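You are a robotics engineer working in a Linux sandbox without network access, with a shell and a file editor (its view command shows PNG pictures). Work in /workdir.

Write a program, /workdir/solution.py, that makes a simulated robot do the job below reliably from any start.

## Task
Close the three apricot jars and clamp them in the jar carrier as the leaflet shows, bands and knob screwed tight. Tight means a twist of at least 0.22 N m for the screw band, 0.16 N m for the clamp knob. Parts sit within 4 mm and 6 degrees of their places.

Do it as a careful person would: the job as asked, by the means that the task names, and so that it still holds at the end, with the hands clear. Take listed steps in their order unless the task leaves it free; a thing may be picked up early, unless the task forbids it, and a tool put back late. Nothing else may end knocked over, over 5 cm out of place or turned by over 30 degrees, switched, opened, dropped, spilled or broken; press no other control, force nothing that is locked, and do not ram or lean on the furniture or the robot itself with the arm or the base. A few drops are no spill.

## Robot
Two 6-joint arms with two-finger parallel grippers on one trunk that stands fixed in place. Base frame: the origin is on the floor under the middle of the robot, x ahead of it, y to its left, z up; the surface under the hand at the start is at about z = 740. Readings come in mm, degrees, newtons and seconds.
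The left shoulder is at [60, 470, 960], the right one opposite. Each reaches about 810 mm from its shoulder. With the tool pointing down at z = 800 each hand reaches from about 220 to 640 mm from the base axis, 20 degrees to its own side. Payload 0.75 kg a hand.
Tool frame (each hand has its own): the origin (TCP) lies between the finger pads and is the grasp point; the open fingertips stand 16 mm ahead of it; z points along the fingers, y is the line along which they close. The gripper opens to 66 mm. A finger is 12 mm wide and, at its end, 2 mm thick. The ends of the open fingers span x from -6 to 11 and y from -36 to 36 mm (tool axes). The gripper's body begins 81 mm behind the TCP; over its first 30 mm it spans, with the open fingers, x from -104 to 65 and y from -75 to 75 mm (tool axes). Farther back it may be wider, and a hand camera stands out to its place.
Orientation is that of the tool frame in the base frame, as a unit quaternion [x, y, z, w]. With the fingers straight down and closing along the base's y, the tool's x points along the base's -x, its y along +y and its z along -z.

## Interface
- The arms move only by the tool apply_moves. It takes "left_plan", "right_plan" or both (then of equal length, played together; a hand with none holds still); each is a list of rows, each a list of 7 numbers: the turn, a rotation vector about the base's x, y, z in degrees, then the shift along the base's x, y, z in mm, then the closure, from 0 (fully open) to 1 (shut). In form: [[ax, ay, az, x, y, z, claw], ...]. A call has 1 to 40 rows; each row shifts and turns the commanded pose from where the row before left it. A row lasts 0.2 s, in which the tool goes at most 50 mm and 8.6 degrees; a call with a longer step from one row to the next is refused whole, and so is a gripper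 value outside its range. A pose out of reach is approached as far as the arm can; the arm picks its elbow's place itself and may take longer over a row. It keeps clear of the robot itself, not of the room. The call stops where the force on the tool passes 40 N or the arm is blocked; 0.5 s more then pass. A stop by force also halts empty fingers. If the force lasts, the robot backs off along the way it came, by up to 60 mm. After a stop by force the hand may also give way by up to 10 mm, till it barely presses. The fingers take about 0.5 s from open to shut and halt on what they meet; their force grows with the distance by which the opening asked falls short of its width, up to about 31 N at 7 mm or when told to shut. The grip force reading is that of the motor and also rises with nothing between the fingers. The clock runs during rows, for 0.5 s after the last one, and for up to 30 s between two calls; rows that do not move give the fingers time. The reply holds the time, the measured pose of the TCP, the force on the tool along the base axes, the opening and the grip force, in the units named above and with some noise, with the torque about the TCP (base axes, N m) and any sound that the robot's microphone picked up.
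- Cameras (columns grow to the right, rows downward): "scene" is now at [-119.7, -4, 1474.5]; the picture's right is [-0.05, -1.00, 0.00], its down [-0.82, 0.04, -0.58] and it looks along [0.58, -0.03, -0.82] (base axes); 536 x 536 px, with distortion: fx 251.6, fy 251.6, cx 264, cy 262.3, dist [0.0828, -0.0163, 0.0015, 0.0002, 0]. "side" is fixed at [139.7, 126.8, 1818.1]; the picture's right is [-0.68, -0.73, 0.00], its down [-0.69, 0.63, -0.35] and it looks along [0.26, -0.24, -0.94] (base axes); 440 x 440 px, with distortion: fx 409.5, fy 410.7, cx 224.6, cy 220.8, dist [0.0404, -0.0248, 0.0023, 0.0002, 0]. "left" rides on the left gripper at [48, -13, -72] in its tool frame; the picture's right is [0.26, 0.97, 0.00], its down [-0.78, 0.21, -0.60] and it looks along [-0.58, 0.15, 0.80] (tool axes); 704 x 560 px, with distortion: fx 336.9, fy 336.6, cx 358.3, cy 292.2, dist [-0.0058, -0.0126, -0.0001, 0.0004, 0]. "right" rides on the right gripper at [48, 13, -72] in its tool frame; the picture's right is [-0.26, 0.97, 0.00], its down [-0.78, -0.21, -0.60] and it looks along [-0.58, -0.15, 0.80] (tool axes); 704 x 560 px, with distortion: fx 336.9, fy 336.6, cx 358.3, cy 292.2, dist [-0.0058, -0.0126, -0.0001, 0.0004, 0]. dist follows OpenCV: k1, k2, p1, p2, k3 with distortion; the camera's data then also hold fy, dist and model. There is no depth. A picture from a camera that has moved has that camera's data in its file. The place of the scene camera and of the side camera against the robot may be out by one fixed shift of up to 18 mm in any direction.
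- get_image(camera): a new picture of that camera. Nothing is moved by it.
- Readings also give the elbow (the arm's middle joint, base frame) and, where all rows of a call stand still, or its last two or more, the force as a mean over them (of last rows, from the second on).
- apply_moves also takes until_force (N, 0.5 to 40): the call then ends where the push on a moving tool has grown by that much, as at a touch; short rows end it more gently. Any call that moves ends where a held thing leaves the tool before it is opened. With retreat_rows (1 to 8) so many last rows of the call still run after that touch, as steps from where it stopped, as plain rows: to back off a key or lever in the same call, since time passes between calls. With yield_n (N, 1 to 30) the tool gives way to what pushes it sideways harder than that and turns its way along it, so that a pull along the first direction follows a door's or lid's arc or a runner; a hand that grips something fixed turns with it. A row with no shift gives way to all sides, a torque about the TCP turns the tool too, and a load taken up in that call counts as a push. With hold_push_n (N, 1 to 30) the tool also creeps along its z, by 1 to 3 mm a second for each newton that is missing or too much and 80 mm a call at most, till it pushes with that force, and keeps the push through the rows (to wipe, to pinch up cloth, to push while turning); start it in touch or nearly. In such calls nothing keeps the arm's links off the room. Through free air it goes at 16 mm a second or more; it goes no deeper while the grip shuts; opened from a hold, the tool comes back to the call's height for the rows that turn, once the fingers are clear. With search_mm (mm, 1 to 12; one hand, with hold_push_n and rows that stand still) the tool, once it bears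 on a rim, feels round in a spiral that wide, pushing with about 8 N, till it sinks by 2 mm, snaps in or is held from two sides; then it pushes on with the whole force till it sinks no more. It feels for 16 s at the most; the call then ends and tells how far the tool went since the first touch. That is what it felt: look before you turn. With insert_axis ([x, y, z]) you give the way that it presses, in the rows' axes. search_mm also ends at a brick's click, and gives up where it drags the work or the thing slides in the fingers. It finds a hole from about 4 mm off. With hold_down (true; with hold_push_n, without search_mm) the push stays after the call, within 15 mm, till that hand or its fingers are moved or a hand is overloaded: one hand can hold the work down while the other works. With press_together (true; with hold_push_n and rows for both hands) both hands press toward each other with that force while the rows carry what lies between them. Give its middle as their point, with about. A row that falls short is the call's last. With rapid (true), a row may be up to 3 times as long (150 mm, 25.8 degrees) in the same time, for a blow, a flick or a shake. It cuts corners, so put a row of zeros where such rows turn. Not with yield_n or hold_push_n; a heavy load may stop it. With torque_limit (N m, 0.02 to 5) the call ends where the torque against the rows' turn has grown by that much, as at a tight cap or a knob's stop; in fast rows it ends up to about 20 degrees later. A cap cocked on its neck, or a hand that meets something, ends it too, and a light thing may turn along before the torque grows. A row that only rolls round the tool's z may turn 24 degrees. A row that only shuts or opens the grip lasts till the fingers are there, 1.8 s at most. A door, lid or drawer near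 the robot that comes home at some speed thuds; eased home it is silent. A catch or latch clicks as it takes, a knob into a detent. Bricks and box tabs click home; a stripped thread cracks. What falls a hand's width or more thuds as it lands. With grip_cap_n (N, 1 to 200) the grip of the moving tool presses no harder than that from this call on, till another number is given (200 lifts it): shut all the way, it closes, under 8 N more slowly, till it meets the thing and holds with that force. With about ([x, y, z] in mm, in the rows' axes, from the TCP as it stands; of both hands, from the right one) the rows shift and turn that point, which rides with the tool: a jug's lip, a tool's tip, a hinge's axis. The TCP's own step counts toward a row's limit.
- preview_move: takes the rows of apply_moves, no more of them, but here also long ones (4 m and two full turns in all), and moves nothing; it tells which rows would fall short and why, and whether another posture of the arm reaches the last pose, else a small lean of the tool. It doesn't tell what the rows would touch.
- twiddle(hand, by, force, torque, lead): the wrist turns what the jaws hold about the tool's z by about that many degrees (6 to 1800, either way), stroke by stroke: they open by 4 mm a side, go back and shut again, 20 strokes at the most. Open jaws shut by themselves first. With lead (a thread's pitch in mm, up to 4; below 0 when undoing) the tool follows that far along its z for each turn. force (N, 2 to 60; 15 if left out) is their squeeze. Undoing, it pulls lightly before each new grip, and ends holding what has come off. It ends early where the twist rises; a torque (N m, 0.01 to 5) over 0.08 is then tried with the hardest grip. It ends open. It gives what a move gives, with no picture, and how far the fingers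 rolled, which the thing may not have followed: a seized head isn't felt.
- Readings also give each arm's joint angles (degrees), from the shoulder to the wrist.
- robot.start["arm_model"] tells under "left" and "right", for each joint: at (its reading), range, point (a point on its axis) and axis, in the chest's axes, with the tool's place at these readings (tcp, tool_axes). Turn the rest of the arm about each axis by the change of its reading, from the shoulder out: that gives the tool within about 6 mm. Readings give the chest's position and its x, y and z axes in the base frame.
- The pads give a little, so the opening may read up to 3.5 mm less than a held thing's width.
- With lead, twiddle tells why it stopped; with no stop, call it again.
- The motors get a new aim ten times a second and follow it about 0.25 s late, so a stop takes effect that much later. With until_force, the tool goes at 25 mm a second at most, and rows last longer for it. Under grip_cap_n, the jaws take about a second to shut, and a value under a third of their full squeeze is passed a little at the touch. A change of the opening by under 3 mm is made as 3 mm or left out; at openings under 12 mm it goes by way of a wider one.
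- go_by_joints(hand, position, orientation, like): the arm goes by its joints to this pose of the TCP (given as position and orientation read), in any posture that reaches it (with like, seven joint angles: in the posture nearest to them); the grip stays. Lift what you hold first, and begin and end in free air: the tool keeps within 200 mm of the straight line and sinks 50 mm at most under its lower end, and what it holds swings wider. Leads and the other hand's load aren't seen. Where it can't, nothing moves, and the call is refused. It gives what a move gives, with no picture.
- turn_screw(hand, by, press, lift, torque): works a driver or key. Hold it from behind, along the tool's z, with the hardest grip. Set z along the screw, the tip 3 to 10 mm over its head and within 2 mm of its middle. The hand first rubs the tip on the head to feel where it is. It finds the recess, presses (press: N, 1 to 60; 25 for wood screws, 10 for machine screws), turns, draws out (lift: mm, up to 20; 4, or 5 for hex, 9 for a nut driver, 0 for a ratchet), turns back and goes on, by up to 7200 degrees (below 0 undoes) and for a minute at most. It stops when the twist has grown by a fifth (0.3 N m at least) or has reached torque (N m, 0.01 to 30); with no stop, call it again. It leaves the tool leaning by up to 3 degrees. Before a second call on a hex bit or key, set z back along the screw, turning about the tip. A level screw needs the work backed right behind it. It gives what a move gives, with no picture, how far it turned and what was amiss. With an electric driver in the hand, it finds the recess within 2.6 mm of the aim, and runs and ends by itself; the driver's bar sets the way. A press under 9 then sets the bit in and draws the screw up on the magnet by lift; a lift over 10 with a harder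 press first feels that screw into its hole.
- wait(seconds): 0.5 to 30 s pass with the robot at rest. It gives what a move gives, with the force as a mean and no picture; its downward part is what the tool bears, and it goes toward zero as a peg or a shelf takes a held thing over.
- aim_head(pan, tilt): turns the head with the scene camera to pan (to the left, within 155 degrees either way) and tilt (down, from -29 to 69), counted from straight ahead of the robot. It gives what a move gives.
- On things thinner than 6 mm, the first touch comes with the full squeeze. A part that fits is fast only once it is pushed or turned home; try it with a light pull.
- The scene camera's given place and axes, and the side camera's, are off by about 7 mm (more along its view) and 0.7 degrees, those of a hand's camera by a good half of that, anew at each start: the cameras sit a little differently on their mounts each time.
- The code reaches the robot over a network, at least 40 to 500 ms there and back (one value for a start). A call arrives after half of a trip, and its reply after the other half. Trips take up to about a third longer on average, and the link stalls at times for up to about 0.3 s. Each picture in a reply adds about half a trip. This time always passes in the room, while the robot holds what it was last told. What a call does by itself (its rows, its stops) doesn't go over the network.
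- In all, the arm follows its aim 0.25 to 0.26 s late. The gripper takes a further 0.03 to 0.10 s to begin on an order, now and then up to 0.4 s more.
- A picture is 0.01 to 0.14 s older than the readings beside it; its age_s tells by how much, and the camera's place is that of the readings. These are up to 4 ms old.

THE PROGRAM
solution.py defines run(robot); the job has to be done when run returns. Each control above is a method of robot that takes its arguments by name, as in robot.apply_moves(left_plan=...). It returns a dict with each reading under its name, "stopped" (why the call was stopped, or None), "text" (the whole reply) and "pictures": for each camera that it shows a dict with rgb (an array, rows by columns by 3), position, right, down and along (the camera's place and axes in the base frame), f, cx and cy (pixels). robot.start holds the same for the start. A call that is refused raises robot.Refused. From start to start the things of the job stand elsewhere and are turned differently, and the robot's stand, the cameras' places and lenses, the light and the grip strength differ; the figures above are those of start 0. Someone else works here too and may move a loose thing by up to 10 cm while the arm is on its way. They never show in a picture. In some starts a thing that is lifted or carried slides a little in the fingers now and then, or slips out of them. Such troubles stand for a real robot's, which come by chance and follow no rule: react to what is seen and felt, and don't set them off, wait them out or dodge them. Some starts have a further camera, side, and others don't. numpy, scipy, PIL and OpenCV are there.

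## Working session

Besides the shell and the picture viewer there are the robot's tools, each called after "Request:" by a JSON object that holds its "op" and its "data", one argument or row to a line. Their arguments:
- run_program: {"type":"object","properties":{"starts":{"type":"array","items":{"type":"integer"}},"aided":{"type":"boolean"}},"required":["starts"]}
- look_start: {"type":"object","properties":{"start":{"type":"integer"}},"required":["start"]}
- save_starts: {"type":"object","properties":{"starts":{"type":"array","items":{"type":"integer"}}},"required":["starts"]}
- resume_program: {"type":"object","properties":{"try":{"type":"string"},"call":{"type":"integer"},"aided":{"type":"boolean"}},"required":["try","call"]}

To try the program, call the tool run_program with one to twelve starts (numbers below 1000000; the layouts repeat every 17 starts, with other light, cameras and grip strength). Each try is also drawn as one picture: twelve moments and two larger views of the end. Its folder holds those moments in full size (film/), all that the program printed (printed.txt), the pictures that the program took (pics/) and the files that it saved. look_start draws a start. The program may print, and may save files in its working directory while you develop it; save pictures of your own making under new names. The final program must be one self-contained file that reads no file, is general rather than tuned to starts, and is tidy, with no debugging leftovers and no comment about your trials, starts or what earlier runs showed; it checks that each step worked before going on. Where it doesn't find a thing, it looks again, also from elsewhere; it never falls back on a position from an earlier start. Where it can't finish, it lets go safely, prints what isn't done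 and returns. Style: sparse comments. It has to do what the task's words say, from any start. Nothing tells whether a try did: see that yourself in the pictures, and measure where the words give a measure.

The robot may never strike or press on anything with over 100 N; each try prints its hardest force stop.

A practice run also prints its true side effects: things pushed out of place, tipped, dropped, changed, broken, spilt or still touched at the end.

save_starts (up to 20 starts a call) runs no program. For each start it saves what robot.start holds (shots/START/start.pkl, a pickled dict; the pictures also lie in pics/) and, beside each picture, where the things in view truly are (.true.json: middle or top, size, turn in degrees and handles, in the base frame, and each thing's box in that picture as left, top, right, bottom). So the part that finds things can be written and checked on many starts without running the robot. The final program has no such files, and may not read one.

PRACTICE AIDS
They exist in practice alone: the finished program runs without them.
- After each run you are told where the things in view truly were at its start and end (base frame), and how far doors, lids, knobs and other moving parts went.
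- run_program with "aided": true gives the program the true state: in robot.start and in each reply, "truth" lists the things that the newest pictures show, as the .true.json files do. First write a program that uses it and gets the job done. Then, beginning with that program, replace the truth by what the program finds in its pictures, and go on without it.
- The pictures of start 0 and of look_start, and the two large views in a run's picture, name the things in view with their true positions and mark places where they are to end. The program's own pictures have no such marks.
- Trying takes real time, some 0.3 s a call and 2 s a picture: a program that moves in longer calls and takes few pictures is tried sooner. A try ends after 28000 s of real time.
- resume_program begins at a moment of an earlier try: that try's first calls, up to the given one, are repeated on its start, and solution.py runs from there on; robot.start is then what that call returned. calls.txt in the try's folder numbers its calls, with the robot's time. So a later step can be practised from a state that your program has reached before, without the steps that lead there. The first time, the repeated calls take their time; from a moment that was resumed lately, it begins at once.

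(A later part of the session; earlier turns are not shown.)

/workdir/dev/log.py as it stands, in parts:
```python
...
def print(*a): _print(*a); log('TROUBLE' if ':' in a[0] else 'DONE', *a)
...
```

Request:
{"op": "run_program", "data": {
  "starts": [32,33,34,35,36,37,38,39,40,41,44,46],
  "aided": false
}}

```text
start 32: the program ran to its end; ended at 1953 s after 1094 calls; force stops 1, the hardest at 40 N; side effects: none; picture: runs/049_start32/film.png
truly, at the start (base frame, mm): jar carrier middle [523.0, 39.0, 806.0], turned -96.0 degrees; apricot jar middle [356.0, 238.0, 785.0], turned -41.0 degrees; sealing lid middle [585.0, -249.0, 746.0], turned 97.0 degrees; apricot jar middle [403.0, 387.0, 785.0], turned -146.0 degrees; sealing lid middle [345.0, 34.0, 746.0], turned 98.0 degrees; apricot jar middle [392.0, 502.0, 785.0], turned 45.0 degrees; sealing lid middle [584.0, -349.0, 746.0], turned -75.0 degrees; clamp star middle [560.0, 291.0, 748.0], turned -88.0 degrees; screw band middle [598.0, -149.0, 750.0], turned 10.0 degrees; screw band middle [426.0, -180.0, 750.0], turned 156.0 degrees; screw band middle [368.0, -346.0, 750.0], turned -63.0 degrees; clamp knob middle [675.0, -103.0, 754.0], turned 118.0 degrees
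truly, at the end (base frame, mm): jar carrier middle [305.0, -1.0, 806.0], turned -91.0 degrees; apricot jar middle [278.0, -45.0, 793.0], turned -122.0 degrees; sealing lid middle [279.0, -45.0, 838.0], turned 139.0 degrees; apricot jar middle [279.0, 44.0, 793.0], turned 166.0 degrees; sealing lid middle [357.0, 0.0, 838.0], turned 152.0 degrees; apricot jar middle [357.0, -1.0, 793.0], turned 41.0 degrees; sealing lid middle [278.0, 45.0, 838.0], turned 36.0 degrees; clamp star middle [321.0, -1.0, 856.0], turned -91.0 degrees; screw band middle [278.0, -45.0, 838.0], turned -138.0 degrees; screw band middle [279.0, 44.0, 838.0], turned 56.0 degrees; screw band middle [357.0, -1.0, 838.0], turned 90.0 degrees; clamp knob middle [305.0, -1.0, 879.0], turned 142.0 degrees
The jars are closed and clamped.

start 33: the program ran to its end; ended at 1967 s after 1107 calls; force stops 0; side effects: none; picture: runs/049_start33/film.png
truly, at the start (base frame, mm): jar carrier middle [392.0, 41.0, 806.0], turned 31.0 degrees; apricot jar middle [648.0, 174.0, 785.0], turned 48.0 degrees; sealing lid middle [647.0, -217.0, 746.0], turned 65.0 degrees; apricot jar middle [470.0, 274.0, 785.0], turned 1.0 degrees; sealing lid middle [647.0, -336.0, 746.0], turned -169.0 degrees; apricot jar middle [265.0, 211.0, 785.0], turned 169.0 degrees; sealing lid middle [346.0, -147.0, 746.0], turned 161.0 degrees; clamp star middle [563.0, 442.0, 748.0], turned 31.0 degrees; screw band middle [324.0, -276.0, 750.0], turned -166.0 degrees; screw band middle [414.0, -274.0, 750.0], turned -62.0 degrees; screw band middle [602.0, -103.0, 750.0], turned 162.0 degrees; clamp knob middle [550.0, 21.0, 754.0], turned -1.0 degrees
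truly, at the end (base frame, mm): jar carrier middle [297.0, 1.0, 806.0], turned 30.0 degrees; apricot jar middle [272.0, -43.0, 793.0], turned -47.0 degrees; sealing lid middle [273.0, -43.0, 838.0], turned 101.0 degrees; apricot jar middle [270.0, 47.0, 793.0], turned -34.0 degrees; sealing lid middle [271.0, 48.0, 838.0], turned -61.0 degrees; apricot jar middle [350.0, 1.0, 793.0], turned 162.0 degrees; sealing lid middle [350.0, 1.0, 838.0], turned 114.0 degrees; clamp star middle [289.0, 15.0, 856.0], turned 30.0 degrees; screw band middle [350.0, 1.0, 838.0], turned -40.0 degrees; screw band middle [270.0, 47.0, 838.0], turned -156.0 degrees; screw band middle [272.0, -43.0, 838.0], turned -14.0 degrees; clamp knob middle [297.0, 1.0, 879.0], turned -12.0 degrees
setting on jar 1: the jar is not where it was
The jars are closed and clamped.

start 34: the program ran to its end; ended at 1863 s after 989 calls; force stops 0; side effects: none; picture: runs/049_start34/film.png
truly, at the start (base frame, mm): jar carrier middle [488.0, -92.0, 806.0], turned -84.0 degrees; apricot jar middle [564.0, -260.0, 785.0], turned -97.0 degrees; sealing lid middle [640.0, -57.0, 746.0], turned -25.0 degrees; apricot jar middle [448.0, 80.0, 785.0], turned -76.0 degrees; sealing lid middle [265.0, -424.0, 746.0], turned -162.0 degrees; apricot jar middle [380.0, 371.0, 785.0], turned 120.0 degrees; sealing lid middle [738.0, -308.0, 746.0], turned 24.0 degrees; clamp star middle [528.0, 243.0, 748.0], turned 94.0 degrees; screw band middle [475.0, -589.0, 750.0], turned -55.0 degrees; screw band middle [331.0, -330.0, 750.0], turned 1.0 degrees; screw band middle [544.0, -344.0, 750.0], turned -71.0 degrees; clamp knob middle [454.0, -345.0, 754.0], turned -42.0 degrees
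truly, at the end (base frame, mm): jar carrier middle [306.0, -1.0, 806.0], turned -90.0 degrees; apricot jar middle [279.0, 44.0, 793.0], turned 4.0 degrees; sealing lid middle [278.0, 44.0, 838.0], turned 62.0 degrees; apricot jar middle [279.0, -45.0, 793.0], turned -152.0 degrees; sealing lid middle [357.0, -2.0, 838.0], turned -174.0 degrees; apricot jar middle [357.0, -1.0, 793.0], turned 139.0 degrees; sealing lid middle [279.0, -45.0, 838.0], turned 85.0 degrees; clamp star middle [298.0, 12.0, 856.0], turned 29.0 degrees; screw band middle [279.0, 44.0, 838.0], turned -101.0 degrees; screw band middle [357.0, -1.0, 838.0], turned 149.0 degrees; screw band middle [279.0, -45.0, 838.0], turned 153.0 degrees; clamp knob middle [306.0, -1.0, 879.0], turned 9.0 degrees
setting on lid 2: the right arm was stopped in row 7 (right hand): the held thing left the tool
The jars are closed and clamped.

start 35: the program ran to its end; ended at 1828 s after 1029 calls; force stops 0; side effects: none; picture: runs/049_start35/film.png
truly, at the start (base frame, mm): jar carrier middle [381.0, 81.0, 806.0], turned 179.0 degrees; apricot jar middle [601.0, 226.0, 785.0], turned 12.0 degrees; sealing lid middle [315.0, -170.0, 746.0], turned -38.0 degrees; apricot jar middle [589.0, 130.0, 785.0], turned 116.0 degrees; sealing lid middle [436.0, -132.0, 746.0], turned 67.0 degrees; apricot jar middle [313.0, 347.0, 785.0], turned -158.0 degrees; sealing lid middle [455.0, -387.0, 746.0], turned -39.0 degrees; clamp star middle [546.0, 546.0, 748.0], turned -45.0 degrees; screw band middle [564.0, 42.0, 750.0], turned 89.0 degrees; screw band middle [582.0, -99.0, 750.0], turned 81.0 degrees; screw band middle [555.0, -250.0, 750.0], turned 28.0 degrees; clamp knob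 middle [689.0, 196.0, 754.0], turned 178.0 degrees
truly, at the end (base frame, mm): jar carrier middle [306.0, -2.0, 806.0], turned 150.0 degrees; apricot jar middle [279.0, 43.0, 793.0], turned -19.0 degrees; sealing lid middle [357.0, -1.0, 838.0], turned -82.0 degrees; apricot jar middle [280.0, -47.0, 793.0], turned 26.0 degrees; sealing lid middle [281.0, -46.0, 838.0], turned 171.0 degrees; apricot jar middle [357.0, -2.0, 793.0], turned -131.0 degrees; sealing lid middle [278.0, 43.0, 838.0], turned 74.0 degrees; clamp star middle [322.0, -2.0, 856.0], turned -89.0 degrees; screw band middle [280.0, -47.0, 838.0], turned -176.0 degrees; screw band middle [279.0, 43.0, 838.0], turned -30.0 degrees; screw band middle [357.0, -2.0, 838.0], turned 174.0 degrees; clamp knob middle [306.0, -2.0, 879.0], turned 147.0 degrees
The jars are closed and clamped.

start 36: the program ran to its end; ended at 1743 s after 986 calls; force stops 0; side effects: none; picture: runs/049_start36/film.png
truly, at the start (base frame, mm): jar carrier middle [322.0, -7.0, 806.0], turned -107.0 degrees; apricot jar middle [558.0, 253.0, 785.0], turned -51.0 degrees; sealing lid middle [456.0, -439.0, 746.0], turned 53.0 degrees; apricot jar middle [416.0, 313.0, 785.0], turned -140.0 degrees; sealing lid middle [655.0, -175.0, 746.0], turned -157.0 degrees; apricot jar middle [520.0, 368.0, 785.0], turned -161.0 degrees; sealing lid middle [302.0, -317.0, 746.0], turned -44.0 degrees; clamp star middle [592.0, 21.0, 748.0], turned 115.0 degrees; screw band middle [539.0, -178.0, 750.0], turned 121.0 degrees; screw band middle [724.0, -322.0, 750.0], turned 127.0 degrees; screw band middle [457.0, -276.0, 750.0], turned -89.0 degrees; clamp knob middle [661.0, -418.0, 754.0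], turned -81.0 degrees
truly, at the end (base frame, mm): jar carrier middle [302.0, 0.0, 806.0], turned -91.0 degrees; apricot jar middle [276.0, -44.0, 793.0], turned -149.0 degrees; sealing lid middle [278.0, 45.0, 838.0], turned 167.0 degrees; apricot jar middle [355.0, -1.0, 793.0], turned -114.0 degrees; sealing lid middle [276.0, -45.0, 838.0], turned -124.0 degrees; apricot jar middle [277.0, 45.0, 793.0], turned 149.0 degrees; sealing lid middle [354.0, -1.0, 838.0], turned -76.0 degrees; clamp star middle [296.0, 15.0, 856.0], turned 27.0 degrees; screw band middle [277.0, 45.0, 838.0], turned 11.0 degrees; screw band middle [276.0, -44.0, 838.0], turned -22.0 degrees; screw band middle [355.0, -1.0, 838.0], turned 59.0 degrees; clamp knob middle [302.0, 0.0, 879.0], turned -15.0 degrees
setting on jar 1: the jar is not where it was
The jars are closed and clamped.

start 37: the program ran to its end; ended at 2159 s after 1275 calls; force stops 0; side effects: none; picture: runs/049_start37/film.png
truly, at the start (base frame, mm): jar carrier middle [569.0, -83.0, 806.0], turned -79.0 degrees; apricot jar middle [475.0, 392.0, 785.0], turned -178.0 degrees; sealing lid middle [412.0, -369.0, 746.0], turned -148.0 degrees; apricot jar middle [459.0, 229.0, 785.0], turned -84.0 degrees; sealing lid middle [311.0, -141.0, 746.0], turned 60.0 degrees; apricot jar middle [295.0, -38.0, 785.0], turned -41.0 degrees; sealing lid middle [569.0, -285.0, 746.0], turned 6.0 degrees; clamp star middle [610.0, 176.0, 748.0], turned -87.0 degrees; screw band middle [683.0, -356.0, 750.0], turned 54.0 degrees; screw band middle [398.0, -6.0, 750.0], turned 162.0 degrees; screw band middle [595.0, -430.0, 750.0], turned -95.0 degrees; clamp knob middle [560.0, -224.0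, 754.0], turned 177.0 degrees
truly, at the end (base frame, mm): jar carrier middle [304.0, 0.0, 806.0], turned -91.0 degrees; apricot jar middle [356.0, -2.0, 793.0], turned -167.0 degrees; sealing lid middle [356.0, -1.0, 838.0], turned -164.0 degrees; apricot jar middle [277.0, -45.0, 793.0], turned -175.0 degrees; sealing lid middle [278.0, 46.0, 838.0], turned 126.0 degrees; apricot jar middle [279.0, 46.0, 793.0], turned 19.0 degrees; sealing lid middle [278.0, -44.0, 838.0], turned 44.0 degrees; clamp star middle [321.0, 1.0, 856.0], turned -91.0 degrees; screw band middle [277.0, -45.0, 838.0], turned -103.0 degrees; screw band middle [356.0, -2.0, 838.0], turned -96.0 degrees; screw band middle [279.0, 46.0, 838.0], turned -178.0 degrees; clamp knob middle [304.0, 0.0, 879.0], turned 178.0 degrees
setting up the carrier: the carrier is not where it was
setting up the carrier: the carrier is not where it was
setting up the carrier: the carrier is not where it was
setting up the carrier: the fingers missed the carrier
The jars are closed and clamped.

start 38: the program ran to its end; ended at 2265 s after 1094 calls; force stops 0; side effects: none; picture: runs/049_start38/film.png
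truly, at the start (base frame, mm): jar carrier middle [517.0, -49.0, 806.0], turned -90.0 degrees; apricot jar middle [354.0, 79.0, 785.0], turned 174.0 degrees; sealing lid middle [539.0, -216.0, 746.0], turned -152.0 degrees; apricot jar middle [397.0, 437.0, 785.0], turned -177.0 degrees; sealing lid middle [266.0, -298.0, 746.0], turned -37.0 degrees; apricot jar middle [389.0, 290.0, 785.0], turned 22.0 degrees; sealing lid middle [628.0, -343.0, 746.0], turned 10.0 degrees; clamp star middle [602.0, 182.0, 748.0], turned -118.0 degrees; screw band middle [363.0, -265.0, 750.0], turned 88.0 degrees; screw band middle [334.0, -4.0, 750.0], turned -178.0 degrees; screw band middle [443.0, -279.0, 750.0], turned -67.0 degrees; clamp knob middle [552.0, -417.0, 754.0], turned -14.0 degrees
truly, at the end (base frame, mm): jar carrier middle [305.0, 1.0, 806.0], turned -90.0 degrees; apricot jar middle [280.0, -44.0, 793.0], turned 105.0 degrees; sealing lid middle [280.0, 45.0, 838.0], turned -52.0 degrees; apricot jar middle [358.0, 1.0, 793.0], turned -169.0 degrees; sealing lid middle [358.0, 2.0, 838.0], turned -74.0 degrees; apricot jar middle [280.0, 46.0, 793.0], turned -9.0 degrees; sealing lid middle [280.0, -43.0, 838.0], turned 56.0 degrees; clamp star middle [321.0, 1.0, 856.0], turned -90.0 degrees; screw band middle [280.0, 46.0, 838.0], turned -24.0 degrees; screw band middle [358.0, 1.0, 838.0], turned -74.0 degrees; screw band middle [280.0, -44.0, 838.0], turned 142.0 degrees; clamp knob middle [305.0, 1.0, 879.0], turned 52.0 degrees
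setting up the carrier: the carrier is not where it was
The jars are closed and clamped.

start 39: the program ran to its end; ended at 530 s after 321 calls; force stops 0; side effects: none; picture: runs/049_start39/film.png
truly, at the start (base frame, mm): jar carrier middle [577.0, 112.0, 806.0], turned 66.0 degrees; apricot jar middle [337.0, 467.0, 785.0], turned -132.0 degrees; sealing lid middle [450.0, -72.0, 746.0], turned -22.0 degrees; apricot jar middle [367.0, 336.0, 785.0], turned 13.0 degrees; sealing lid middle [393.0, 185.0, 746.0], turned 74.0 degrees; apricot jar middle [283.0, 122.0, 785.0], turned 30.0 degrees; sealing lid middle [515.0, -342.0, 746.0], turned -110.0 degrees; clamp star middle [607.0, 500.0, 748.0], turned -122.0 degrees; screw band middle [608.0, -271.0, 750.0], turned 3.0 degrees; screw band middle [437.0, -222.0, 750.0], turned 125.0 degrees; screw band middle [287.0, -252.0, 750.0], turned -164.0 degrees; clamp knob middle [608.0, -58.0, 754.0], turned -127.0 degrees
truly, at the end (base frame, mm): jar carrier middle [323.0, 0.0, 806.0], turned 35.0 degrees; apricot jar middle [337.0, 467.0, 785.0], turned -132.0 degrees; sealing lid middle [450.0, -72.0, 746.0], turned -22.0 degrees; apricot jar middle [367.0, 336.0, 785.0], turned 13.0 degrees; sealing lid middle [393.0, 185.0, 746.0], turned 74.0 degrees; apricot jar middle [492.0, 280.0, 785.0], turned 62.0 degrees; sealing lid middle [515.0, -342.0, 746.0], turned -110.0 degrees; clamp star middle [607.0, 500.0, 748.0], turned -122.0 degrees; screw band middle [608.0, -271.0, 750.0], turned 3.0 degrees; screw band middle [437.0, -222.0, 750.0], turned 125.0 degrees; screw band middle [287.0, -252.0, 750.0], turned -164.0 degrees; clamp knob middle [608.0, -58.0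, 754.0], turned -127.0 degrees
setting up the carrier: the carrier is not where it was
setting up the carrier: the fingers missed the carrier
setting up the carrier: the carrier is not where it was
setting up the carrier: the right arm was stopped in row 2 (right hand): the held thing left the tool
setting up the carrier: the carrier is not where it was
setting up the carrier: the carrier is not where it was
Not done: setting up the carrier, setting on jar 1, setting on jar 2, setting on jar 3, setting on lid 1, setting on lid 2, setting on lid 3, setting on band 1, setting on band 2, setting on band 3, tightening band 1, tightening band 2, tightening band 3, setting on the star, setting on the knob, tightening the knob

start 40: the program ran to its end; ended at 1934 s after 970 calls; force stops 0; side effects: none; picture: runs/049_start40/film.png
truly, at the start (base frame, mm): jar carrier middle [561.0, 22.0, 806.0], turned 5.0 degrees; apricot jar middle [366.0, -20.0, 785.0], turned 44.0 degrees; sealing lid middle [458.0, -175.0, 746.0], turned -53.0 degrees; apricot jar middle [322.0, 296.0, 785.0], turned -109.0 degrees; sealing lid middle [601.0, -405.0, 746.0], turned 178.0 degrees; apricot jar middle [323.0, 117.0, 785.0], turned 144.0 degrees; sealing lid middle [500.0, -384.0, 746.0], turned -14.0 degrees; clamp star middle [563.0, 255.0, 748.0], turned 174.0 degrees; screw band middle [455.0, -299.0, 750.0], turned 158.0 degrees; screw band middle [574.0, -334.0, 750.0], turned -1.0 degrees; screw band middle [697.0, -123.0, 750.0], turned -162.0 degrees; clamp knob middle [548.0, -189.0, 754.0], turned 81.0 degrees
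truly, at the end (base frame, mm): jar carrier middle [303.0, 2.0, 806.0], turned 30.0 degrees; apricot jar middle [356.0, 2.0, 793.0], turned -11.0 degrees; sealing lid middle [275.0, 46.0, 838.0], turned 30.0 degrees; apricot jar middle [276.0, 46.0, 793.0], turned -135.0 degrees; sealing lid middle [279.0, -43.0, 838.0], turned -98.0 degrees; apricot jar middle [278.0, -43.0, 793.0], turned 77.0 degrees; sealing lid middle [356.0, 2.0, 838.0], turned -25.0 degrees; clamp star middle [295.0, -12.0, 856.0], turned 151.0 degrees; screw band middle [356.0, 2.0, 838.0], turned -61.0 degrees; screw band middle [276.0, 46.0, 838.0], turned -93.0 degrees; screw band middle [278.0, -43.0, 838.0], turned 31.0 degrees; clamp knob middle [303.0, 2.0, 879.0], turned -74.0 degrees
setting up the carrier: the jar is not where it was
The jars are closed and clamped.

start 41: the program ran to its end; ended at 1965 s after 1009 calls; force stops 0; side effects: none; picture: runs/049_start41/film.png
truly, at the start (base frame, mm): jar carrier middle [373.0, 74.0, 806.0], turned -170.0 degrees; apricot jar middle [584.0, -99.0, 785.0], turned 145.0 degrees; sealing lid middle [364.0, -316.0, 746.0], turned -46.0 degrees; apricot jar middle [520.0, 427.0, 785.0], turned -141.0 degrees; sealing lid middle [505.0, -258.0, 746.0], turned 54.0 degrees; apricot jar middle [401.0, 225.0, 785.0], turned 77.0 degrees; sealing lid middle [523.0, -476.0, 746.0], turned -85.0 degrees; clamp star middle [650.0, 139.0, 748.0], turned -177.0 degrees; screw band middle [389.0, -95.0, 750.0], turned 171.0 degrees; screw band middle [636.0, -243.0, 750.0], turned 153.0 degrees; screw band middle [529.0, -386.0, 750.0], turned 160.0 degrees; clamp knob middle [315.0, -166.0, 754.0], turned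 117.0 degrees
truly, at the end (base frame, mm): jar carrier middle [307.0, -2.0, 806.0], turned 148.0 degrees; apricot jar middle [281.0, -45.0, 793.0], turned 167.0 degrees; sealing lid middle [358.0, -4.0, 838.0], turned -71.0 degrees; apricot jar middle [283.0, 43.0, 793.0], turned 165.0 degrees; sealing lid middle [281.0, -44.0, 838.0], turned 87.0 degrees; apricot jar middle [359.0, -3.0, 793.0], turned 113.0 degrees; sealing lid middle [283.0, 44.0, 838.0], turned 41.0 degrees; clamp star middle [299.0, -15.0, 856.0], turned 148.0 degrees; screw band middle [283.0, 43.0, 838.0], turned 42.0 degrees; screw band middle [281.0, -45.0, 838.0], turned -15.0 degrees; screw band middle [359.0, -3.0, 838.0], turned -52.0 degrees; clamp knob middle [307.0, -2.0, 879.0], turned 135.0 degrees
The jars are closed and clamped.

start 44: the program ran to its end; ended at 1864 s after 1055 calls; force stops 0; side effects: none; picture: runs/049_start44/film.png
truly, at the start (base frame, mm): jar carrier middle [477.0, -185.0, 806.0], turned 27.0 degrees; apricot jar middle [433.0, 23.0, 785.0], turned 83.0 degrees; sealing lid middle [284.0, -346.0, 746.0], turned -36.0 degrees; apricot jar middle [493.0, 243.0, 785.0], turned 31.0 degrees; sealing lid middle [605.0, -565.0, 746.0], turned -82.0 degrees; apricot jar middle [398.0, 130.0, 785.0], turned 137.0 degrees; sealing lid middle [701.0, -181.0, 746.0], turned 22.0 degrees; clamp star middle [569.0, 77.0, 748.0], turned -89.0 degrees; screw band middle [559.0, -421.0, 750.0], turned -8.0 degrees; screw band middle [296.0, -480.0, 750.0], turned -124.0 degrees; screw band middle [679.0, -380.0, 750.0], turned 179.0 degrees; clamp knob middle [726.0, -284.0, 754.0], turned 99.0 degrees
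truly, at the end (base frame, mm): jar carrier middle [303.0, -4.0, 806.0], turned 30.0 degrees; apricot jar middle [355.0, -4.0, 793.0], turned 134.0 degrees; sealing lid middle [355.0, -4.0, 838.0], turned -69.0 degrees; apricot jar middle [278.0, -49.0, 793.0], turned -62.0 degrees; sealing lid middle [278.0, 41.0, 838.0], turned 48.0 degrees; apricot jar middle [278.0, 40.0, 793.0], turned 125.0 degrees; sealing lid middle [278.0, -48.0, 838.0], turned 55.0 degrees; clamp star middle [319.0, -4.0, 856.0], turned -89.0 degrees; screw band middle [278.0, 40.0, 838.0], turned -79.0 degrees; screw band middle [355.0, -4.0, 838.0], turned 54.0 degrees; screw band middle [278.0, -49.0, 838.0], turned 46.0 degrees; clamp knob middle [303.0, -4.0, 879.0], turned 153.0 degrees
The jars are closed and clamped.

start 46: the program ran to its end; ended at 1634 s after 948 calls; force stops 0; side effects: none; picture: runs/049_start46/film.png
truly, at the start (base frame, mm): jar carrier middle [454.0, -11.0, 806.0], turned -86.0 degrees; apricot jar middle [409.0, 165.0, 785.0], turned 122.0 degrees; sealing lid middle [425.0, -349.0, 746.0], turned 48.0 degrees; apricot jar middle [399.0, 316.0, 785.0], turned -79.0 degrees; sealing lid middle [512.0, -163.0, 746.0], turned 47.0 degrees; apricot jar middle [469.0, 400.0, 785.0], turned 171.0 degrees; sealing lid middle [364.0, -169.0, 746.0], turned -64.0 degrees; clamp star middle [581.0, 237.0, 748.0], turned 103.0 degrees; screw band middle [671.0, -348.0, 750.0], turned -25.0 degrees; screw band middle [469.0, -247.0, 750.0], turned -111.0 degrees; screw band middle [582.0, -321.0, 750.0], turned 153.0 degrees; clamp knob middle [587.0, -237.0, 754.0], turned -166.0 degrees
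truly, at the end (base frame, mm): jar carrier middle [306.0, 2.0, 806.0], turned -89.0 degrees; apricot jar middle [280.0, -43.0, 793.0], turned 44.0 degrees; sealing lid middle [357.0, 2.0, 838.0], turned 28.0 degrees; apricot jar middle [358.0, 2.0, 793.0], turned -54.0 degrees; sealing lid middle [281.0, -42.0, 838.0], turned 74.0 degrees; apricot jar middle [279.0, 46.0, 793.0], turned 119.0 degrees; sealing lid middle [279.0, 46.0, 838.0], turned 5.0 degrees; clamp star middle [298.0, 15.0, 856.0], turned 31.0 degrees; screw band middle [280.0, -43.0, 838.0], turned -158.0 degrees; screw band middle [358.0, 2.0, 838.0], turned 36.0 degrees; screw band middle [279.0, 46.0, 838.0], turned 75.0 degrees; clamp knob middle [306.0, 2.0, 879.0], turned -121.0 degrees
The jars are closed and clamped.
```

```bash
cd /workdir; for s in 39 37 38; do echo == $s; sed -n '1,/setting on jar 1/p' runs/049_start$s/out.txt | cut -c1-190; done; grep -E "force|SOUND|refused|short|unsettled|BAD" runs/049_*/out.txt | cut -c10-200
```

```text
== 39
0 #0 setting up the carrier call 0
45 #14 found [590.3 123.4] 36 [[65.2 63.1 40.7]]
68 #21 cal [6] [566.9 102.5] -84.6
68 #21 stock l(384,178) s(587,499) b(436,-229) l(441,-82) b(614,-284) l(508,-361) k(590,-65) b(270,-255) j(331,467) k(628,-46) j(359,331) j(284,118)
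85 #23 m jar shift/pick/grab [-0.1 -0.2 -0.2 -0.  -0.   0. ] [72.  84.6]
95 #24 m jar pick [ 0.1 -0.3  0.5  0.  -0.4 -0. ] [ 88.4 100. ]
99 #25 m jar clear/shift/put_aside [-0.  -0.   0.  -0.1 -0.1 -0. ] [ 83.3 100. ]
102 #26 m jar put_aside/touch_down [ 0.1 -0.1  0.1 -0.1 -0.1  0. ] [ 72.7 100. ]
124 #28 c station_carrier/carry_carrier/grab [-0.2  0.1  1.3  0.2  0.3  0.1] 78
165 #29 c prepare/station_carrier/inspect [ 2.9 -6.7  0.3  0.  -0.2 -6.1] 84
175 #31 NONE carrier station_carrier/turn_carrier/grab 0.2781183704140606
175 #31 TROUBLE setting up the carrier: the carrier is not where it was
224 #45 found [325.9  -2.6] 11 [[33.1 25.5 20.9]]
224 #45 stock s(588,499) l(383,179) k(602,-74) l(438,-79) b(296,-266) l(508,-360) b(445,-229) b(624,-272) k(632,-44) j(485,270) j(360,330) j(331,462)
224 #45 setting up the carrier call 139
241 #47 c station_carrier/carry_carrier/grab [-1.3 -5.9  0.6 -0.6 -1.  -2.8] 66
251 #47 TROUBLE setting up the carrier: the fingers missed the carrier
299 #61 found [311.   -6.3] 4 [[76.2 75.9 40.4]]
299 #61 stock s(588,498) l(384,179) b(613,-284) b(434,-230) l(506,-362) k(591,-65) l(438,-80) b(271,-255) j(485,270) k(627,-45) j(359,330) j(331,461)
299 #61 setting up the carrier call 185
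316 #63 NONE carrier station_carrier/turn_carrier/grab 0.2284931367297222
316 #63 TROUBLE setting up the carrier: the carrier is not where it was
365 #77 found [330.5  -4.9] 8 [[72.2 71.2 40.2]]
365 #77 stock s(587,498) l(384,179) l(442,-82) l(504,-352) b(614,-283) b(437,-230) k(601,-77) b(306,-260) j(331,462) k(628,-48) j(359,330) j(485,270)
365 #77 setting up the carrier call 225
381 #79 c station_carrier/carry_carrier/grab [-3.6 -1.7  0.5 -0.8 -1.1  1.3] 74
390 #79 force 1 station_carrier/carry_carrier/move/_send2 stopped in row 2 (right hand): the held thing left the tool; the commanded pose is now the
390 #79 TROUBLE setting up the carrier: the right arm was stopped in row 2 (right hand): the held thing left the tool
441 #93 found [311.3  -5.5] 4 [[71.7 71.5 39.7]]
441 #93 stock l(384,179) s(588,499) b(295,-265) l(436,-79) k(600,-74) b(438,-228) l(507,-360) b(615,-282) l(554,-344) k(631,-43) j(360,330) j(485,270) j(331,461)
441 #93 setting up the carrier call 272
458 #95 NONE carrier station_carrier/turn_carrier/grab 0.2481589999535528
458 #95 TROUBLE setting up the carrier: the carrier is not where it was
508 #109 found [311.3  -5.3] 4 [[81.  80.3 40.7]]
508 #109 stock l(384,179) s(587,498) l(439,-84) b(434,-231) l(502,-352) k(601,-80) b(610,-271) b(304,-260) j(331,462) k(624,-48) j(359,332) j(488,275)
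508 #109 setting up the carrier call 312
523 #111 NONE carrier station_carrier/turn_carrier/grab 0.23026994327493872
523 #111 TROUBLE setting up the carrier: the carrier is not where it was
530 #111 TROUBLE Not done: setting up the carrier, setting on jar 1, setting on jar 2, setting on jar 3, setting on lid 1, setting on lid 2, setting on lid 3, setting on band 1, setting on b
== 37
0 #0 setting up the carrier call 0
43 #14 found [578. -78.] 10 [[67.3 38.9 38.8]]
82 #27 cal [9] [563.  -76.8] 131.4
82 #27 stock b(593,-424) b(680,-350) b(391,-1) l(409,-364) k(553,-217) l(305,-137) l(565,-278) s(577,158) j(442,197) j(288,-33) j(462,377)
100 #29 m jar shift/pick/grab [-0.1 -0.5 -0.4 -0.  -0.  -0. ] [76.4 83. ]
113 #30 m jar pick [ 1.2 -0.4  0.1 -0.2 -0.2  0. ] [ 87.3 100. ]
117 #31 m jar clear/shift/put_aside [-0.   0.1 -0.1  0.   0.1  0. ] [ 83.7 100. ]
120 #32 m jar put_aside/touch_down [ 0. -0. -0. -0.  0. -0.] [ 77. 100.]
141 #34 m knob shift/pick/grab [-0.  -0.6 -0.3  0.  -0.   1.2] [100.   98.7]
156 #35 m knob pick [ 1.2  0.4 -0.1  0.4 -0.8 -0.4] [ 97. 100.]
160 #36 m knob clear/shift/put_aside [ 0.1  0.1  0.   0.1 -0.3  0. ] [100. 100.]
163 #37 m knob put_aside/touch_down [ 0.   0.  -0.   0.1 -0.1 -0. ] [100. 100.]
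186 #39 m band shift/pick/grab [-0.  -0.2 -0.7 -0.  -0.  -0. ] [100. 100.]
197 #40 m band pick [ 0.6 -0.7  0.1 -0.   0.2 -0. ] [100. 100.]
202 #41 m band clear/shift/put_aside [ 0.1 -0.1 -0.1 -0.1 -0.   0. ] [100. 100.]
205 #42 m band put_aside/touch_down [ 0.1 -0.  -0.   0.  -0.   0. ] [100. 100.]
226 #44 c station_carrier/carry_carrier/grab [-0.8 -0.5  0.7  0.2 -0.4  0.1] 67
275 #45 c prepare/station_carrier/inspect [ 1.5  2.2 -1.   0.1 -0.1  0.5] 84
284 #47 c station_carrier/turn_carrier/grab [-4.5  4.8  1.1 -1.2  1.  -0.5] 60
307 #47 unsettled l seize [-1.6 -0.8  0.9  0.1  0.1 -0.1] sag [-0.5 -0.1  0.2 -0.1  0.1 -0.1]
339 #48 NONE carrier prepare/station_carrier/inspect 0.15913707149383985
339 #48 TROUBLE setting up the carrier: the carrier is not where it was
384 #62 found [298.4 -12.3] -1 [[77.1 41.9 40.9]]
384 #62 stock l(565,-278) l(409,-364) b(593,-425) b(680,-348) b(392,-496) k(317,-268) s(575,158) l(305,-137) j(461,376) j(455,188) j(413,-195)
384 #62 setting up the carrier call 248
401 #64 NONE carrier station_carrier/turn_carrier/grab 0.08811082983673782
401 #64 TROUBLE setting up the carrier: the carrier is not where it was
447 #78 found [378.6 -35.3] 0 [[38.9 38.3 32.5]]
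447 #78 stock b(392,-495) l(409,-364) l(565,-278) l(291,-143) b(679,-348) s(577,160) k(317,-269) b(592,-423) j(411,-194) j(446,216) j(470,372)
447 #78 setting up the carrier call 288
464 #80 NONE carrier station_carrier/carry_carrier/grab 0.20968582704405275
464 #80 TROUBLE setting up the carrier: the carrier is not where it was
509 #94 found [390.1 -17. ] -2 [[72.7 71.9 44.9]]
509 #94 stock b(593,-424) l(410,-364) l(564,-278) s(580,161) l(289,-144) b(392,-496) b(679,-349) k(317,-268) j(449,212) j(412,-196) j(464,378)
509 #94 setting up the carrier call 328
524 #96 c station_carrier/carry_carrier/grab [-0.6 -0.3 -0.2 -0.2  0.1  0.1] 82
561 #97 c prepare/station_carrier/inspect [ 0.4 -0.1 -1.   0.  -0.1 -0.2] 83
570 #99 c station_carrier/turn_carrier/grab [-4.5  5.2  2.  -1.3  1.5 -0.7] 63
592 #99 unsettled l seize [-1.5 -0.4 -0.6  0.   0.2 -0. ] sag [-0.5 -0.   0.  -0.3  0.  -0.1]
596 #99 TROUBLE setting up the carrier: the fingers missed the carrier
642 #113 found [305.9  -3.8] 1 [[75.8 43.6 40. ]]
642 #113 stock l(564,-278) b(392,-496) l(410,-364) l(290,-146) b(680,-348) k(316,-268) b(592,-423) s(574,158) j(465,377) j(455,188) j(413,-196)
642 #113 setting up the carrier call 413
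694 #127 cal [9, 13] [312.2  -8.1] -119.3
694 #127 setting on jar 1 call 443
== 38
0 #0 setting up the carrier call 0
54 #14 found [518.8 -51. ] -1 [[76.2 41.7 39.1]]
105 #28 cal [14] [515.7 -49.7] 120.2
105 #28 stock l(537,-214) s(586,189) l(627,-342) b(442,-277) k(550,-416) l(266,-294) b(333,-3) b(362,-265) j(396,439) j(352,82) j(389,291)
125 #30 m jar shift/pick/grab [-0.5 -0.1 -0.1 -0.  -0.   0. ] [74.2 71.5]
135 #31 m jar pick [-0.6 -0.5  1.2 -0.1 -0.1 -0. ] [ 90.6 100. ]
140 #32 m jar clear/shift/put_aside [-0.  -0.1  0.  -0.1  0.  -0. ] [ 88.6 100. ]
144 #33 m jar put_aside/touch_down [-0.1  0.   0.1 -0.  -0.  -0. ] [ 91.5 100. ]
172 #35 m band shift/pick/grab [ 0.2  0.3 -0.4 -0.   0.  -0. ] [100.   99.9]
184 #36 m band pick [ 0.  -0.9  0.3 -0.3 -0.   0. ] [100. 100.]
189 #37 m band clear/shift/put_aside [-0.1 -0.   0.1 -0.   0.1  0. ] [100. 100.]
193 #38 m band put_aside/touch_down [-0.   0.  -0.  -0.   0.1  0. ] [100. 100.]
222 #40 c station_carrier/carry_carrier/grab [-0.3 -0.8  0.6 -0.2  0.  -0.1] 70
266 #41 c prepare/station_carrier/inspect [ 0.3  0.2 -0.3 -0.2  0.  -2.6] 87
277 #43 NONE carrier station_carrier/turn_carrier/grab 0.08869370564578906
277 #43 TROUBLE setting up the carrier: the carrier is not where it was
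337 #57 found [380.6 -49.3] 15 [[84.1 84.1 38.1]]
337 #57 stock l(627,-342) l(538,-214) l(265,-299) s(586,188) b(442,-278) k(551,-415) j(387,288) j(396,438) j(508,370) b(363,-261)
337 #57 setting up the carrier call 180
355 #59 c station_carrier/carry_carrier/grab [ 0.7 -0.8  0.4 -0.1  0.   0. ] 85
395 #60 c prepare/station_carrier/inspect [-0.9 -1.2 -0.3 -0.1 -0.  -0.2] 89
406 #62 c station_carrier/turn_carrier/grab [ 0.  -0.1 -0.  -0.1 -0.1  0. ] 85
438 #63 c prepare/station_carrier/inspect [ 0.7  1.  -0.2 -0.  -0.  -0.5] 85
486 #77 cal [14, 14] [304.5   0.1] -120.3
486 #77 setting on jar 1 call 258
start32/out.txt:418 #69 unsettled l set_on [-0.  -0.4 -0.7  0.1 -0.  -0.1] sag [-0.  -0.2  0.1 -0.  -0.1  0. ]
start32/out.txt:715 #112 sits lid [ 1.9  2.3  5.2  1.5 -1.6  0. ] BAD
start32/out.txt:1445 #161 unsettled l seize [-0.7  0.8 -1.3 -0.2 -0.3 -0.3] sag [ 0.2  0.3  0.3  0.  -0.2  0.1]
start32/out.txt:1594 #179 unsettled r set_on [ 0.3 -0.6  0.5 -0.1 -0.1  0.1] sag [ 0.2 -0.1  0.  -0.1 -0.1  0.2]
start32/out.txt:1596 #179 force 9 set_on/lower/nudge/_send2 stopped in row 5 (right hand): the force on the tool passed its limit at 40 N (the reading
start32/out.txt:1849 #183 unsettled r tighten [ 0.4  0.9  0.2 -0.   0.  -0.1] sag [-0.   0.  -0.6  0.3  0.6 -0.2]
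start33/out.txt:802 #134 sits lid [ 1.6  2.6  4.9  1.4 -1.4 -0. ] BAD
start33/out.txt:888 #146 unsettled r set_on [-1.1  0.1 -0.7  0.2  0.  -0.1] sag [-0.2 -0.2 -0.2 -0.1  0.1 -0. ]
start33/out.txt:1366 #176 refused go_by_joints was refused: it found no way there; nothing moved
start33/out.txt:1457 #179 unsettled l tighten [-0.1  0.2  1.1 -0.2 -0.1  0.3] sag [ 0.  -0.3  0.3  0.  -0.5 -0.2]
start34/out.txt:298 #55 unsettled l set_on [ 0.8 -0.1 -1.3 -0.4 -0.5 -0.3] sag [-0.  -0.3 -0.3  0.   0.1  0.1]
start34/out.txt:483 #73 unsettled l set_on [-0.1 -0.   0.5 -0.4 -0.   0.1] sag [-0.1 -0.4 -0.1  0.1  0.  -0.1]
start34/out.txt:596 #86 force 4 pick/rise/move/_send2 stopped in row 7 (right hand): the held thing left the tool; the commanded pose is now the
start36/out.txt:441 #90 unsettled l set_on [ 0.3 -0.   0.3 -0.2 -0.3 -0. ] sag [ 0.1 -0.3  0.2 -0.1 -0.3  0. ]
start37/out.txt:307 #47 unsettled l seize [-1.6 -0.8  0.9  0.1  0.1 -0.1] sag [-0.5 -0.1  0.2 -0.1  0.1 -0.1]
start37/out.txt:592 #99 unsettled l seize [-1.5 -0.4 -0.6  0.   0.2 -0. ] sag [-0.5 -0.   0.  -0.3  0.  -0.1]
start37/out.txt:1048 #182 unsettled r set_on [-1.  -0.8 -3.  -0.   0.1  0. ] sag [-0.1  0.2 -0.1  0.2 -0.1 -0.1]
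start38/out.txt:839 #120 unsettled r set_on [ 1.2 -0.1  0.1 -0.5 -0.1  0.1] sag [ 0.   0.  -0.  -0.   0.1  0.1]
start38/out.txt:1873 #181 unsettled l seize [-1.4 -0.1 -2.5  0.   0.  -0. ] sag [-0.2  0.6  0.3 -0.  -0.1 -0.1]
start39/out.txt:390 #79 force 1 station_carrier/carry_carrier/move/_send2 stopped in row 2 (right hand): the held thing left the tool; the commanded pose is now the
start41/out.txt:596 #92 unsettled r set_on [-0.2  0.1  0.7 -0.   0.2  0. ] sag [ 0.1 -0.3  0.6 -0.  -0.3  0.2]
start41/out.txt:785 #119 unsettled r set_on [-0.3 -0.2  1.6  0.7 -0.4  0. ] sag [ 0.1 -0.3  0.6  0.  -0.7  0.2]
start41/out.txt:1596 #166 unsettled l seize [-0.4  1.4 -1.7 -0.2 -0.3  0.1] sag [ 0.3  0.6  0.2 -0.1 -0.2  0.1]
start44/out.txt:520 #80 unsettled l set_on [-0.2 -0.6  0.5  0.1  0.1 -0.1] sag [-0.  -0.2 -0.3  0.   0.1 -0.1]
start44/out.txt:799 #121 unsettled r set_on [ 0.4  0.1 -1.4 -0.5  0.2  0.1] sag [ 0.1 -0.1  0.5  0.1 -0.4  0.2]
```

```bash
cd /workdir; grep -E "#(11[0-9]) " runs/049_start32/out.txt | cut -c1-140; echo; grep -E "#(13[2-9]|140) " runs/049_start33/out.txt | cut -c1-140; echo; grep -E "#(17[5-9]|18[0-2]) " runs/049_start32/out.txt | cut -c1-160; cat dev/st.py
```

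```text
699 #110 m lid offer [-0.1 -0.2  0.3 -0.4 -0.1 -0. ] [ 92.3 100. ]
707 #111 m lid put_on/set_on [ 0.  -0.   0.1 -0.  -0.3 -0. ] [ 92.4 100. ]
715 #112 c fit/find_in_carrier/inspect [ 0.1 -0.1 -0.2  0.1 -0.4 -0.1] 81
715 #112 m lid fit/inspect [ 1.9  2.3  5.2  1.5 -1.6  0. ] [ 95.4 100. ]
715 #112 sits lid [ 1.9  2.3  5.2  1.5 -1.6  0. ] BAD
725 #113 c fit/put_on/offer [ 0.1  0.4 -0.3  0.1 -0.2  0.1] 82
727 #114 m lid offer [-0.5  0.3  0.4  3.6 -3.7  0.1] [ 89.7 100. ]
729 #115 m lid offer [ 0.6  0.5 -0.9  2.2 -1.7 -0. ] [ 98. 100.]
741 #116 m lid put_on/set_on [ 0.1  0.2 -0.7  1.  -0.2  0. ] [ 98. 100.]
749 #117 c fit/find_in_carrier/inspect [-0.2  0.2 -0.4  0.2 -0.4  0. ] 83
749 #117 m lid fit/inspect [ 0.4 -0.3 -0.3 -0.1  0.2 -0. ] [100. 100.]
749 #117 sits lid [ 0.4 -0.3 -0.3 -0.1  0.2 -0. ] 
749 #117 setting on band 1 call 468
754 #118 c fit/find_in_carrier/inspect [-0.1 -0.2 -0.3 -0.  -0.1  0.1] 93
754 #118 m lid fit/inspect [-0.2 -0.  -0.5  0.3  0.7  0. ] [100. 100.]
754 #118 sits lid [-0.2 -0.  -0.5  0.3  0.7  0. ] 

770 #132 m lid offer [ 0.1 -0.  -0.  -0.  -0.4  0. ] [ 90.1 100. ]
794 #133 m lid put_on/set_on [ 0.3  0.4  1.7  3.9 -1.7 -0. ] [ 83.7 100. ]
802 #134 c fit/find_in_carrier/inspect [-0.1  0.  -0.7  0.2 -0.3 -0.1] 83
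802 #134 m lid fit/inspect [ 1.6  2.6  4.9  1.4 -1.4 -0. ] [ 96.8 100. ]
802 #134 sits lid [ 1.6  2.6  4.9  1.4 -1.4 -0. ] BAD
812 #135 c fit/put_on/offer [-0.   0.1 -0.4  0.2 -0.3  0.2] 84
814 #136 m lid offer [-0.3  0.9 -0.   4.5 -2.3  0. ] [ 89.9 100. ]
816 #137 m lid offer [ 0.4  0.4 -0.7  1.9 -0.7 -0. ] [ 95.7 100. ]
828 #138 m lid put_on/set_on [ 0.2  0.1 -0.4  0.5 -0.2  0. ] [ 95.9 100. ]
837 #139 c fit/find_in_carrier/inspect [ 0.2  0.2 -0.7  0.3 -0.4 -0. ] 88
837 #139 m lid fit/inspect [ 0.9  0.6 -0.4  0.1  0.1 -0. ] [100. 100.]
837 #139 sits lid [ 0.9  0.6 -0.4  0.1  0.1 -0. ] 
837 #139 setting on band 1 call 532
842 #140 c fit/find_in_carrier/inspect [-0.4 -0.5 -0.5 -0.2  0.   0.1] 84
842 #140 m lid fit/inspect [ 0.7  0.3 -0.7  0.3  0.8 -0. ] [100. 100.]
842 #140 sits lid [ 0.7  0.3 -0.7  0.3  0.8 -0. ] 

1551 #175 m knob fit/pick/grab [-0.8 -0.2 -0.1  0.  -0.   0.2] [95.  94.4]
1562 #176 m knob pick [-0.   0.9  0.5  0.7 -1.  -0.3] [ 90.9 100. ]
1566 #177 c fit/put_on/offer [-0.1  0.1 -0.3 -0.  -0.1 -0. ] 86
1568 #178 m knob offer [ 0.2  0.1 -0.1  0.1 -0.3  0.3] [ 90.8 100. ]
1570 #179 m knob offer [ 0.1 -0.  -0.  -0.  -0.2 -0.4] [ 92.7 100. ]
1594 #179 unsettled r set_on [ 0.3 -0.6  0.5 -0.1 -0.1  0.1] sag [ 0.2 -0.1  0.  -0.1 -0.1  0.2]
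1596 #179 force 9 set_on/lower/nudge/_send2 stopped in row 5 (right hand): the force on the tool passed its limit at 40 N (the reading
1596 #180 m knob put_on/set_on [ 0.4 -0.4 -1.1 -0.6 -1.8 -0.3] [ 80.6 100. ]
1604 #180 stroke 272 -0.01
1606 #180 pull 0.0
1618 #181 c fit/find_in_carrier/inspect [ 0.3 -0.5 -0.3  0.  -0.2  0.2] 86
1618 #181 m knob fit/inspect [-1.4 -0.4 -1.   0.6 -0.2 -8.1] [96.3 92.7]
1618 #181 sits knob [-1.4 -0.4  5.5  0.6 -0.2 -8.1] 
1618 #181 tightening the knob call 941
1626 #182 c <lambda>/tighten/inspect [ 0.4  0.1  0.2 -0.  -0.1  0.2] 90
import re,sys,glob,numpy as np
np.set_printoptions(precision=1,suppress=True,linewidth=200)
R={};T={};S={}
for f in sorted(x for r in sys.argv[1:] for x in glob.glob(f'/workdir/runs/{int(r):03d}_start*/out.txt')):
    last=None; s=f.split('start')[1].split('/')[0]
    for l in open(f):
        m=re.match(r'(\d+) #(\d+) m (\w+(?: jar)?) (\S+) \[(.*?)\] \[(.*?)\]',l)
        if m:
            d=np.array(m[5].split(),float); tag=m[4].split('/'); tag=tag[-1] if tag[-1]!='inspect' else 'insp'
            R.setdefault((m[3],tag),[]).append([np.hypot(*d[:2]),d[2],np.hypot(*d[3:5]),*map(float,m[6].split())])
        m=re.match(r'(\d+) #(\d+) (.*) call (\d+)',l) or re.match(r'(\d+) #(\d+) (end) cpu (\d+)',l)
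        if m:
            if last: T.setdefault(last[0].rstrip(' 123'),[]).append((int(m[1])-last[1],s))
            last=m[3],int(m[1])
        m=re.match(r'(\d+) #(\d+) sits (\w+) \[(.*?)\]',l)
        if m: d=np.array(m[4].split(),float); S.setdefault(m[3],[]).append([np.hypot(*d[:2]),d[2],np.hypot(*d[3:5]),abs(d[5])*(m[3]=='star')])
for k,A in sorted(R.items()):
    A=np.array(A); print(*k,len(A),'xy',np.quantile(A[:,0],[.5,1]),'z',np.quantile(A[:,1],[0,.5,1]),'tilt',np.quantile(A[:,2],[.5,1]),'e',np.quantile(A[:,3],[0,.5]).round(),'c',A[:,4].min().round())
for k,A in S.items(): A=np.array(A); print('sits',k,len(A),*np.quantile(A,[0,.5,1],0).T)
for k,A in T.items(): print(k,int(np.median([a[0] for a in A])),sorted(A)[-2:],end='; ')
```

```bash
cd /workdir; python dev/st.py 49 | grep -E "set_on|sits|insp|setting"; grep -h "NONE" runs/049_*/out.txt | grep -v "NONE carrier" | cut -c1-110; echo; grep -h -B1 "sits2" runs/049_*/out.txt runs/046_*/out.txt >/dev/null; python - <<'E'
import re,glob,numpy as np
for run in ('046','049'):
  R={'band':[],'knob':[]}
  for f in glob.glob(f'/workdir/runs/{run}_*/out.txt'):
    last=None
    for l in open(f):
        if ' stroke ' in l: last=l.split()[4:]
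        if ' sits2 ' in l: R[l.split()[3]].append((float(last[-1]),max(map(float,last))))
  for k,A in R.items(): print(run,k,len(A),np.quantile(A,[0,.1,.5,1],0).T.round(2).tolist())
E
```

```text
band insp 99 xy [1.  2.5] z [-1.3  0.5  4. ] tilt [0.4 1.1] e [86. 95.] c 21.0
band set_on 34 xy [0.2 1. ] z [-0.3 -0.   0.8] tilt [0.3 1. ] e [92. 98.] c 100.0
jar insp 33 xy [0.7 1.3] z [-2.  -1.   0.8] tilt [0.9 1.7] e [80. 86.] c 86.0
jar set_on 33 xy [0.1 0.7] z [-0.2  0.   0.1] tilt [0.1 0.7] e [79. 86.] c 100.0
knob insp 33 xy [1.  1.7] z [-2.7 -0.3  1.9] tilt [0.5 1.1] e [87. 96.] c 74.0
knob set_on 11 xy [0.4 0.9] z [-1.2 -0.4  0. ] tilt [0.8 1.9] e [46. 63.] c 100.0
lid insp 68 xy [1.4 3.1] z [-3.1 -0.6  5.2] tilt [0.6 2.2] e [ 91. 100.] c 98.0
lid set_on 35 xy [0.1 0.5] z [-0.7  0.   1.7] tilt [0.3 4.3] e [84. 98.] c 100.0
star insp 11 xy [0.6 1.5] z [-2.6 -0.2  0.7] tilt [0.4 1.2] e [83. 89.] c 96.0
star set_on 11 xy [0.4 1.7] z [-1.7  0.   1.6] tilt [0.6 3.8] e [82. 91.] c 100.0
sits jar 33 [0.2 0.7 1.3] [-2.  -1.   0.8] [0.2 0.9 1.7] [0. 0. 0.]
sits lid 68 [0.2 1.4 3.1] [-3.1 -0.6  5.2] [0.1 0.6 2.2] [0. 0. 0.]
sits band 33 [0.2 0.9 1.6] [4.7 5.8 7.7] [0.  0.3 0.9] [0. 0. 0.]
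sits star 11 [0.2 0.6 1.5] [-2.6 -0.2  0.7] [0.1 0.4 1.2] [0.  0.4 2.1]
sits knob 11 [0.5 1.  1.6] [3.8 5.4 6.4] [0.2 0.6 0.9] [0. 0. 0.]
setting up the carrier 211 [(337, '38'), (384, '37')]; setting on jar 70 [(120, '41'), (189, '35')]; setting on lid 59 [(122, '38'), (144, '33')]; setting on band 62 [(117, '40'), (119, '38')]; tightening band 152 [(194, '41'), (201, '38')]; setting on the star 105 [(137, '41'), (157, '38')]; setting on the knob 98 [(116, '44'), (122, '32')]; tightening the knob 244 [(275, '40'), (335, '32')]; 
259 #51 NONE jar fit/pick/grab [5.4 0. ]
227 #51 NONE jar fit/pick/grab [16.7  0. ]
172 #35 NONE jar shift/pick/grab [8.1 0. ]

046 band 33 [[0.35, 0.36, 0.41, 0.5], [0.35, 0.36, 0.41, 0.5]]
046 knob 11 [[0.29, 0.3, 0.33, 0.47], [0.29, 0.3, 0.33, 0.47]]
049 band 33 [[0.35, 0.36, 0.41, 0.56], [0.35, 0.36, 0.41, 0.56]]
049 knob 11 [[0.29, 0.3, 0.32, 0.5], [0.29, 0.3, 0.32, 0.5]]
```

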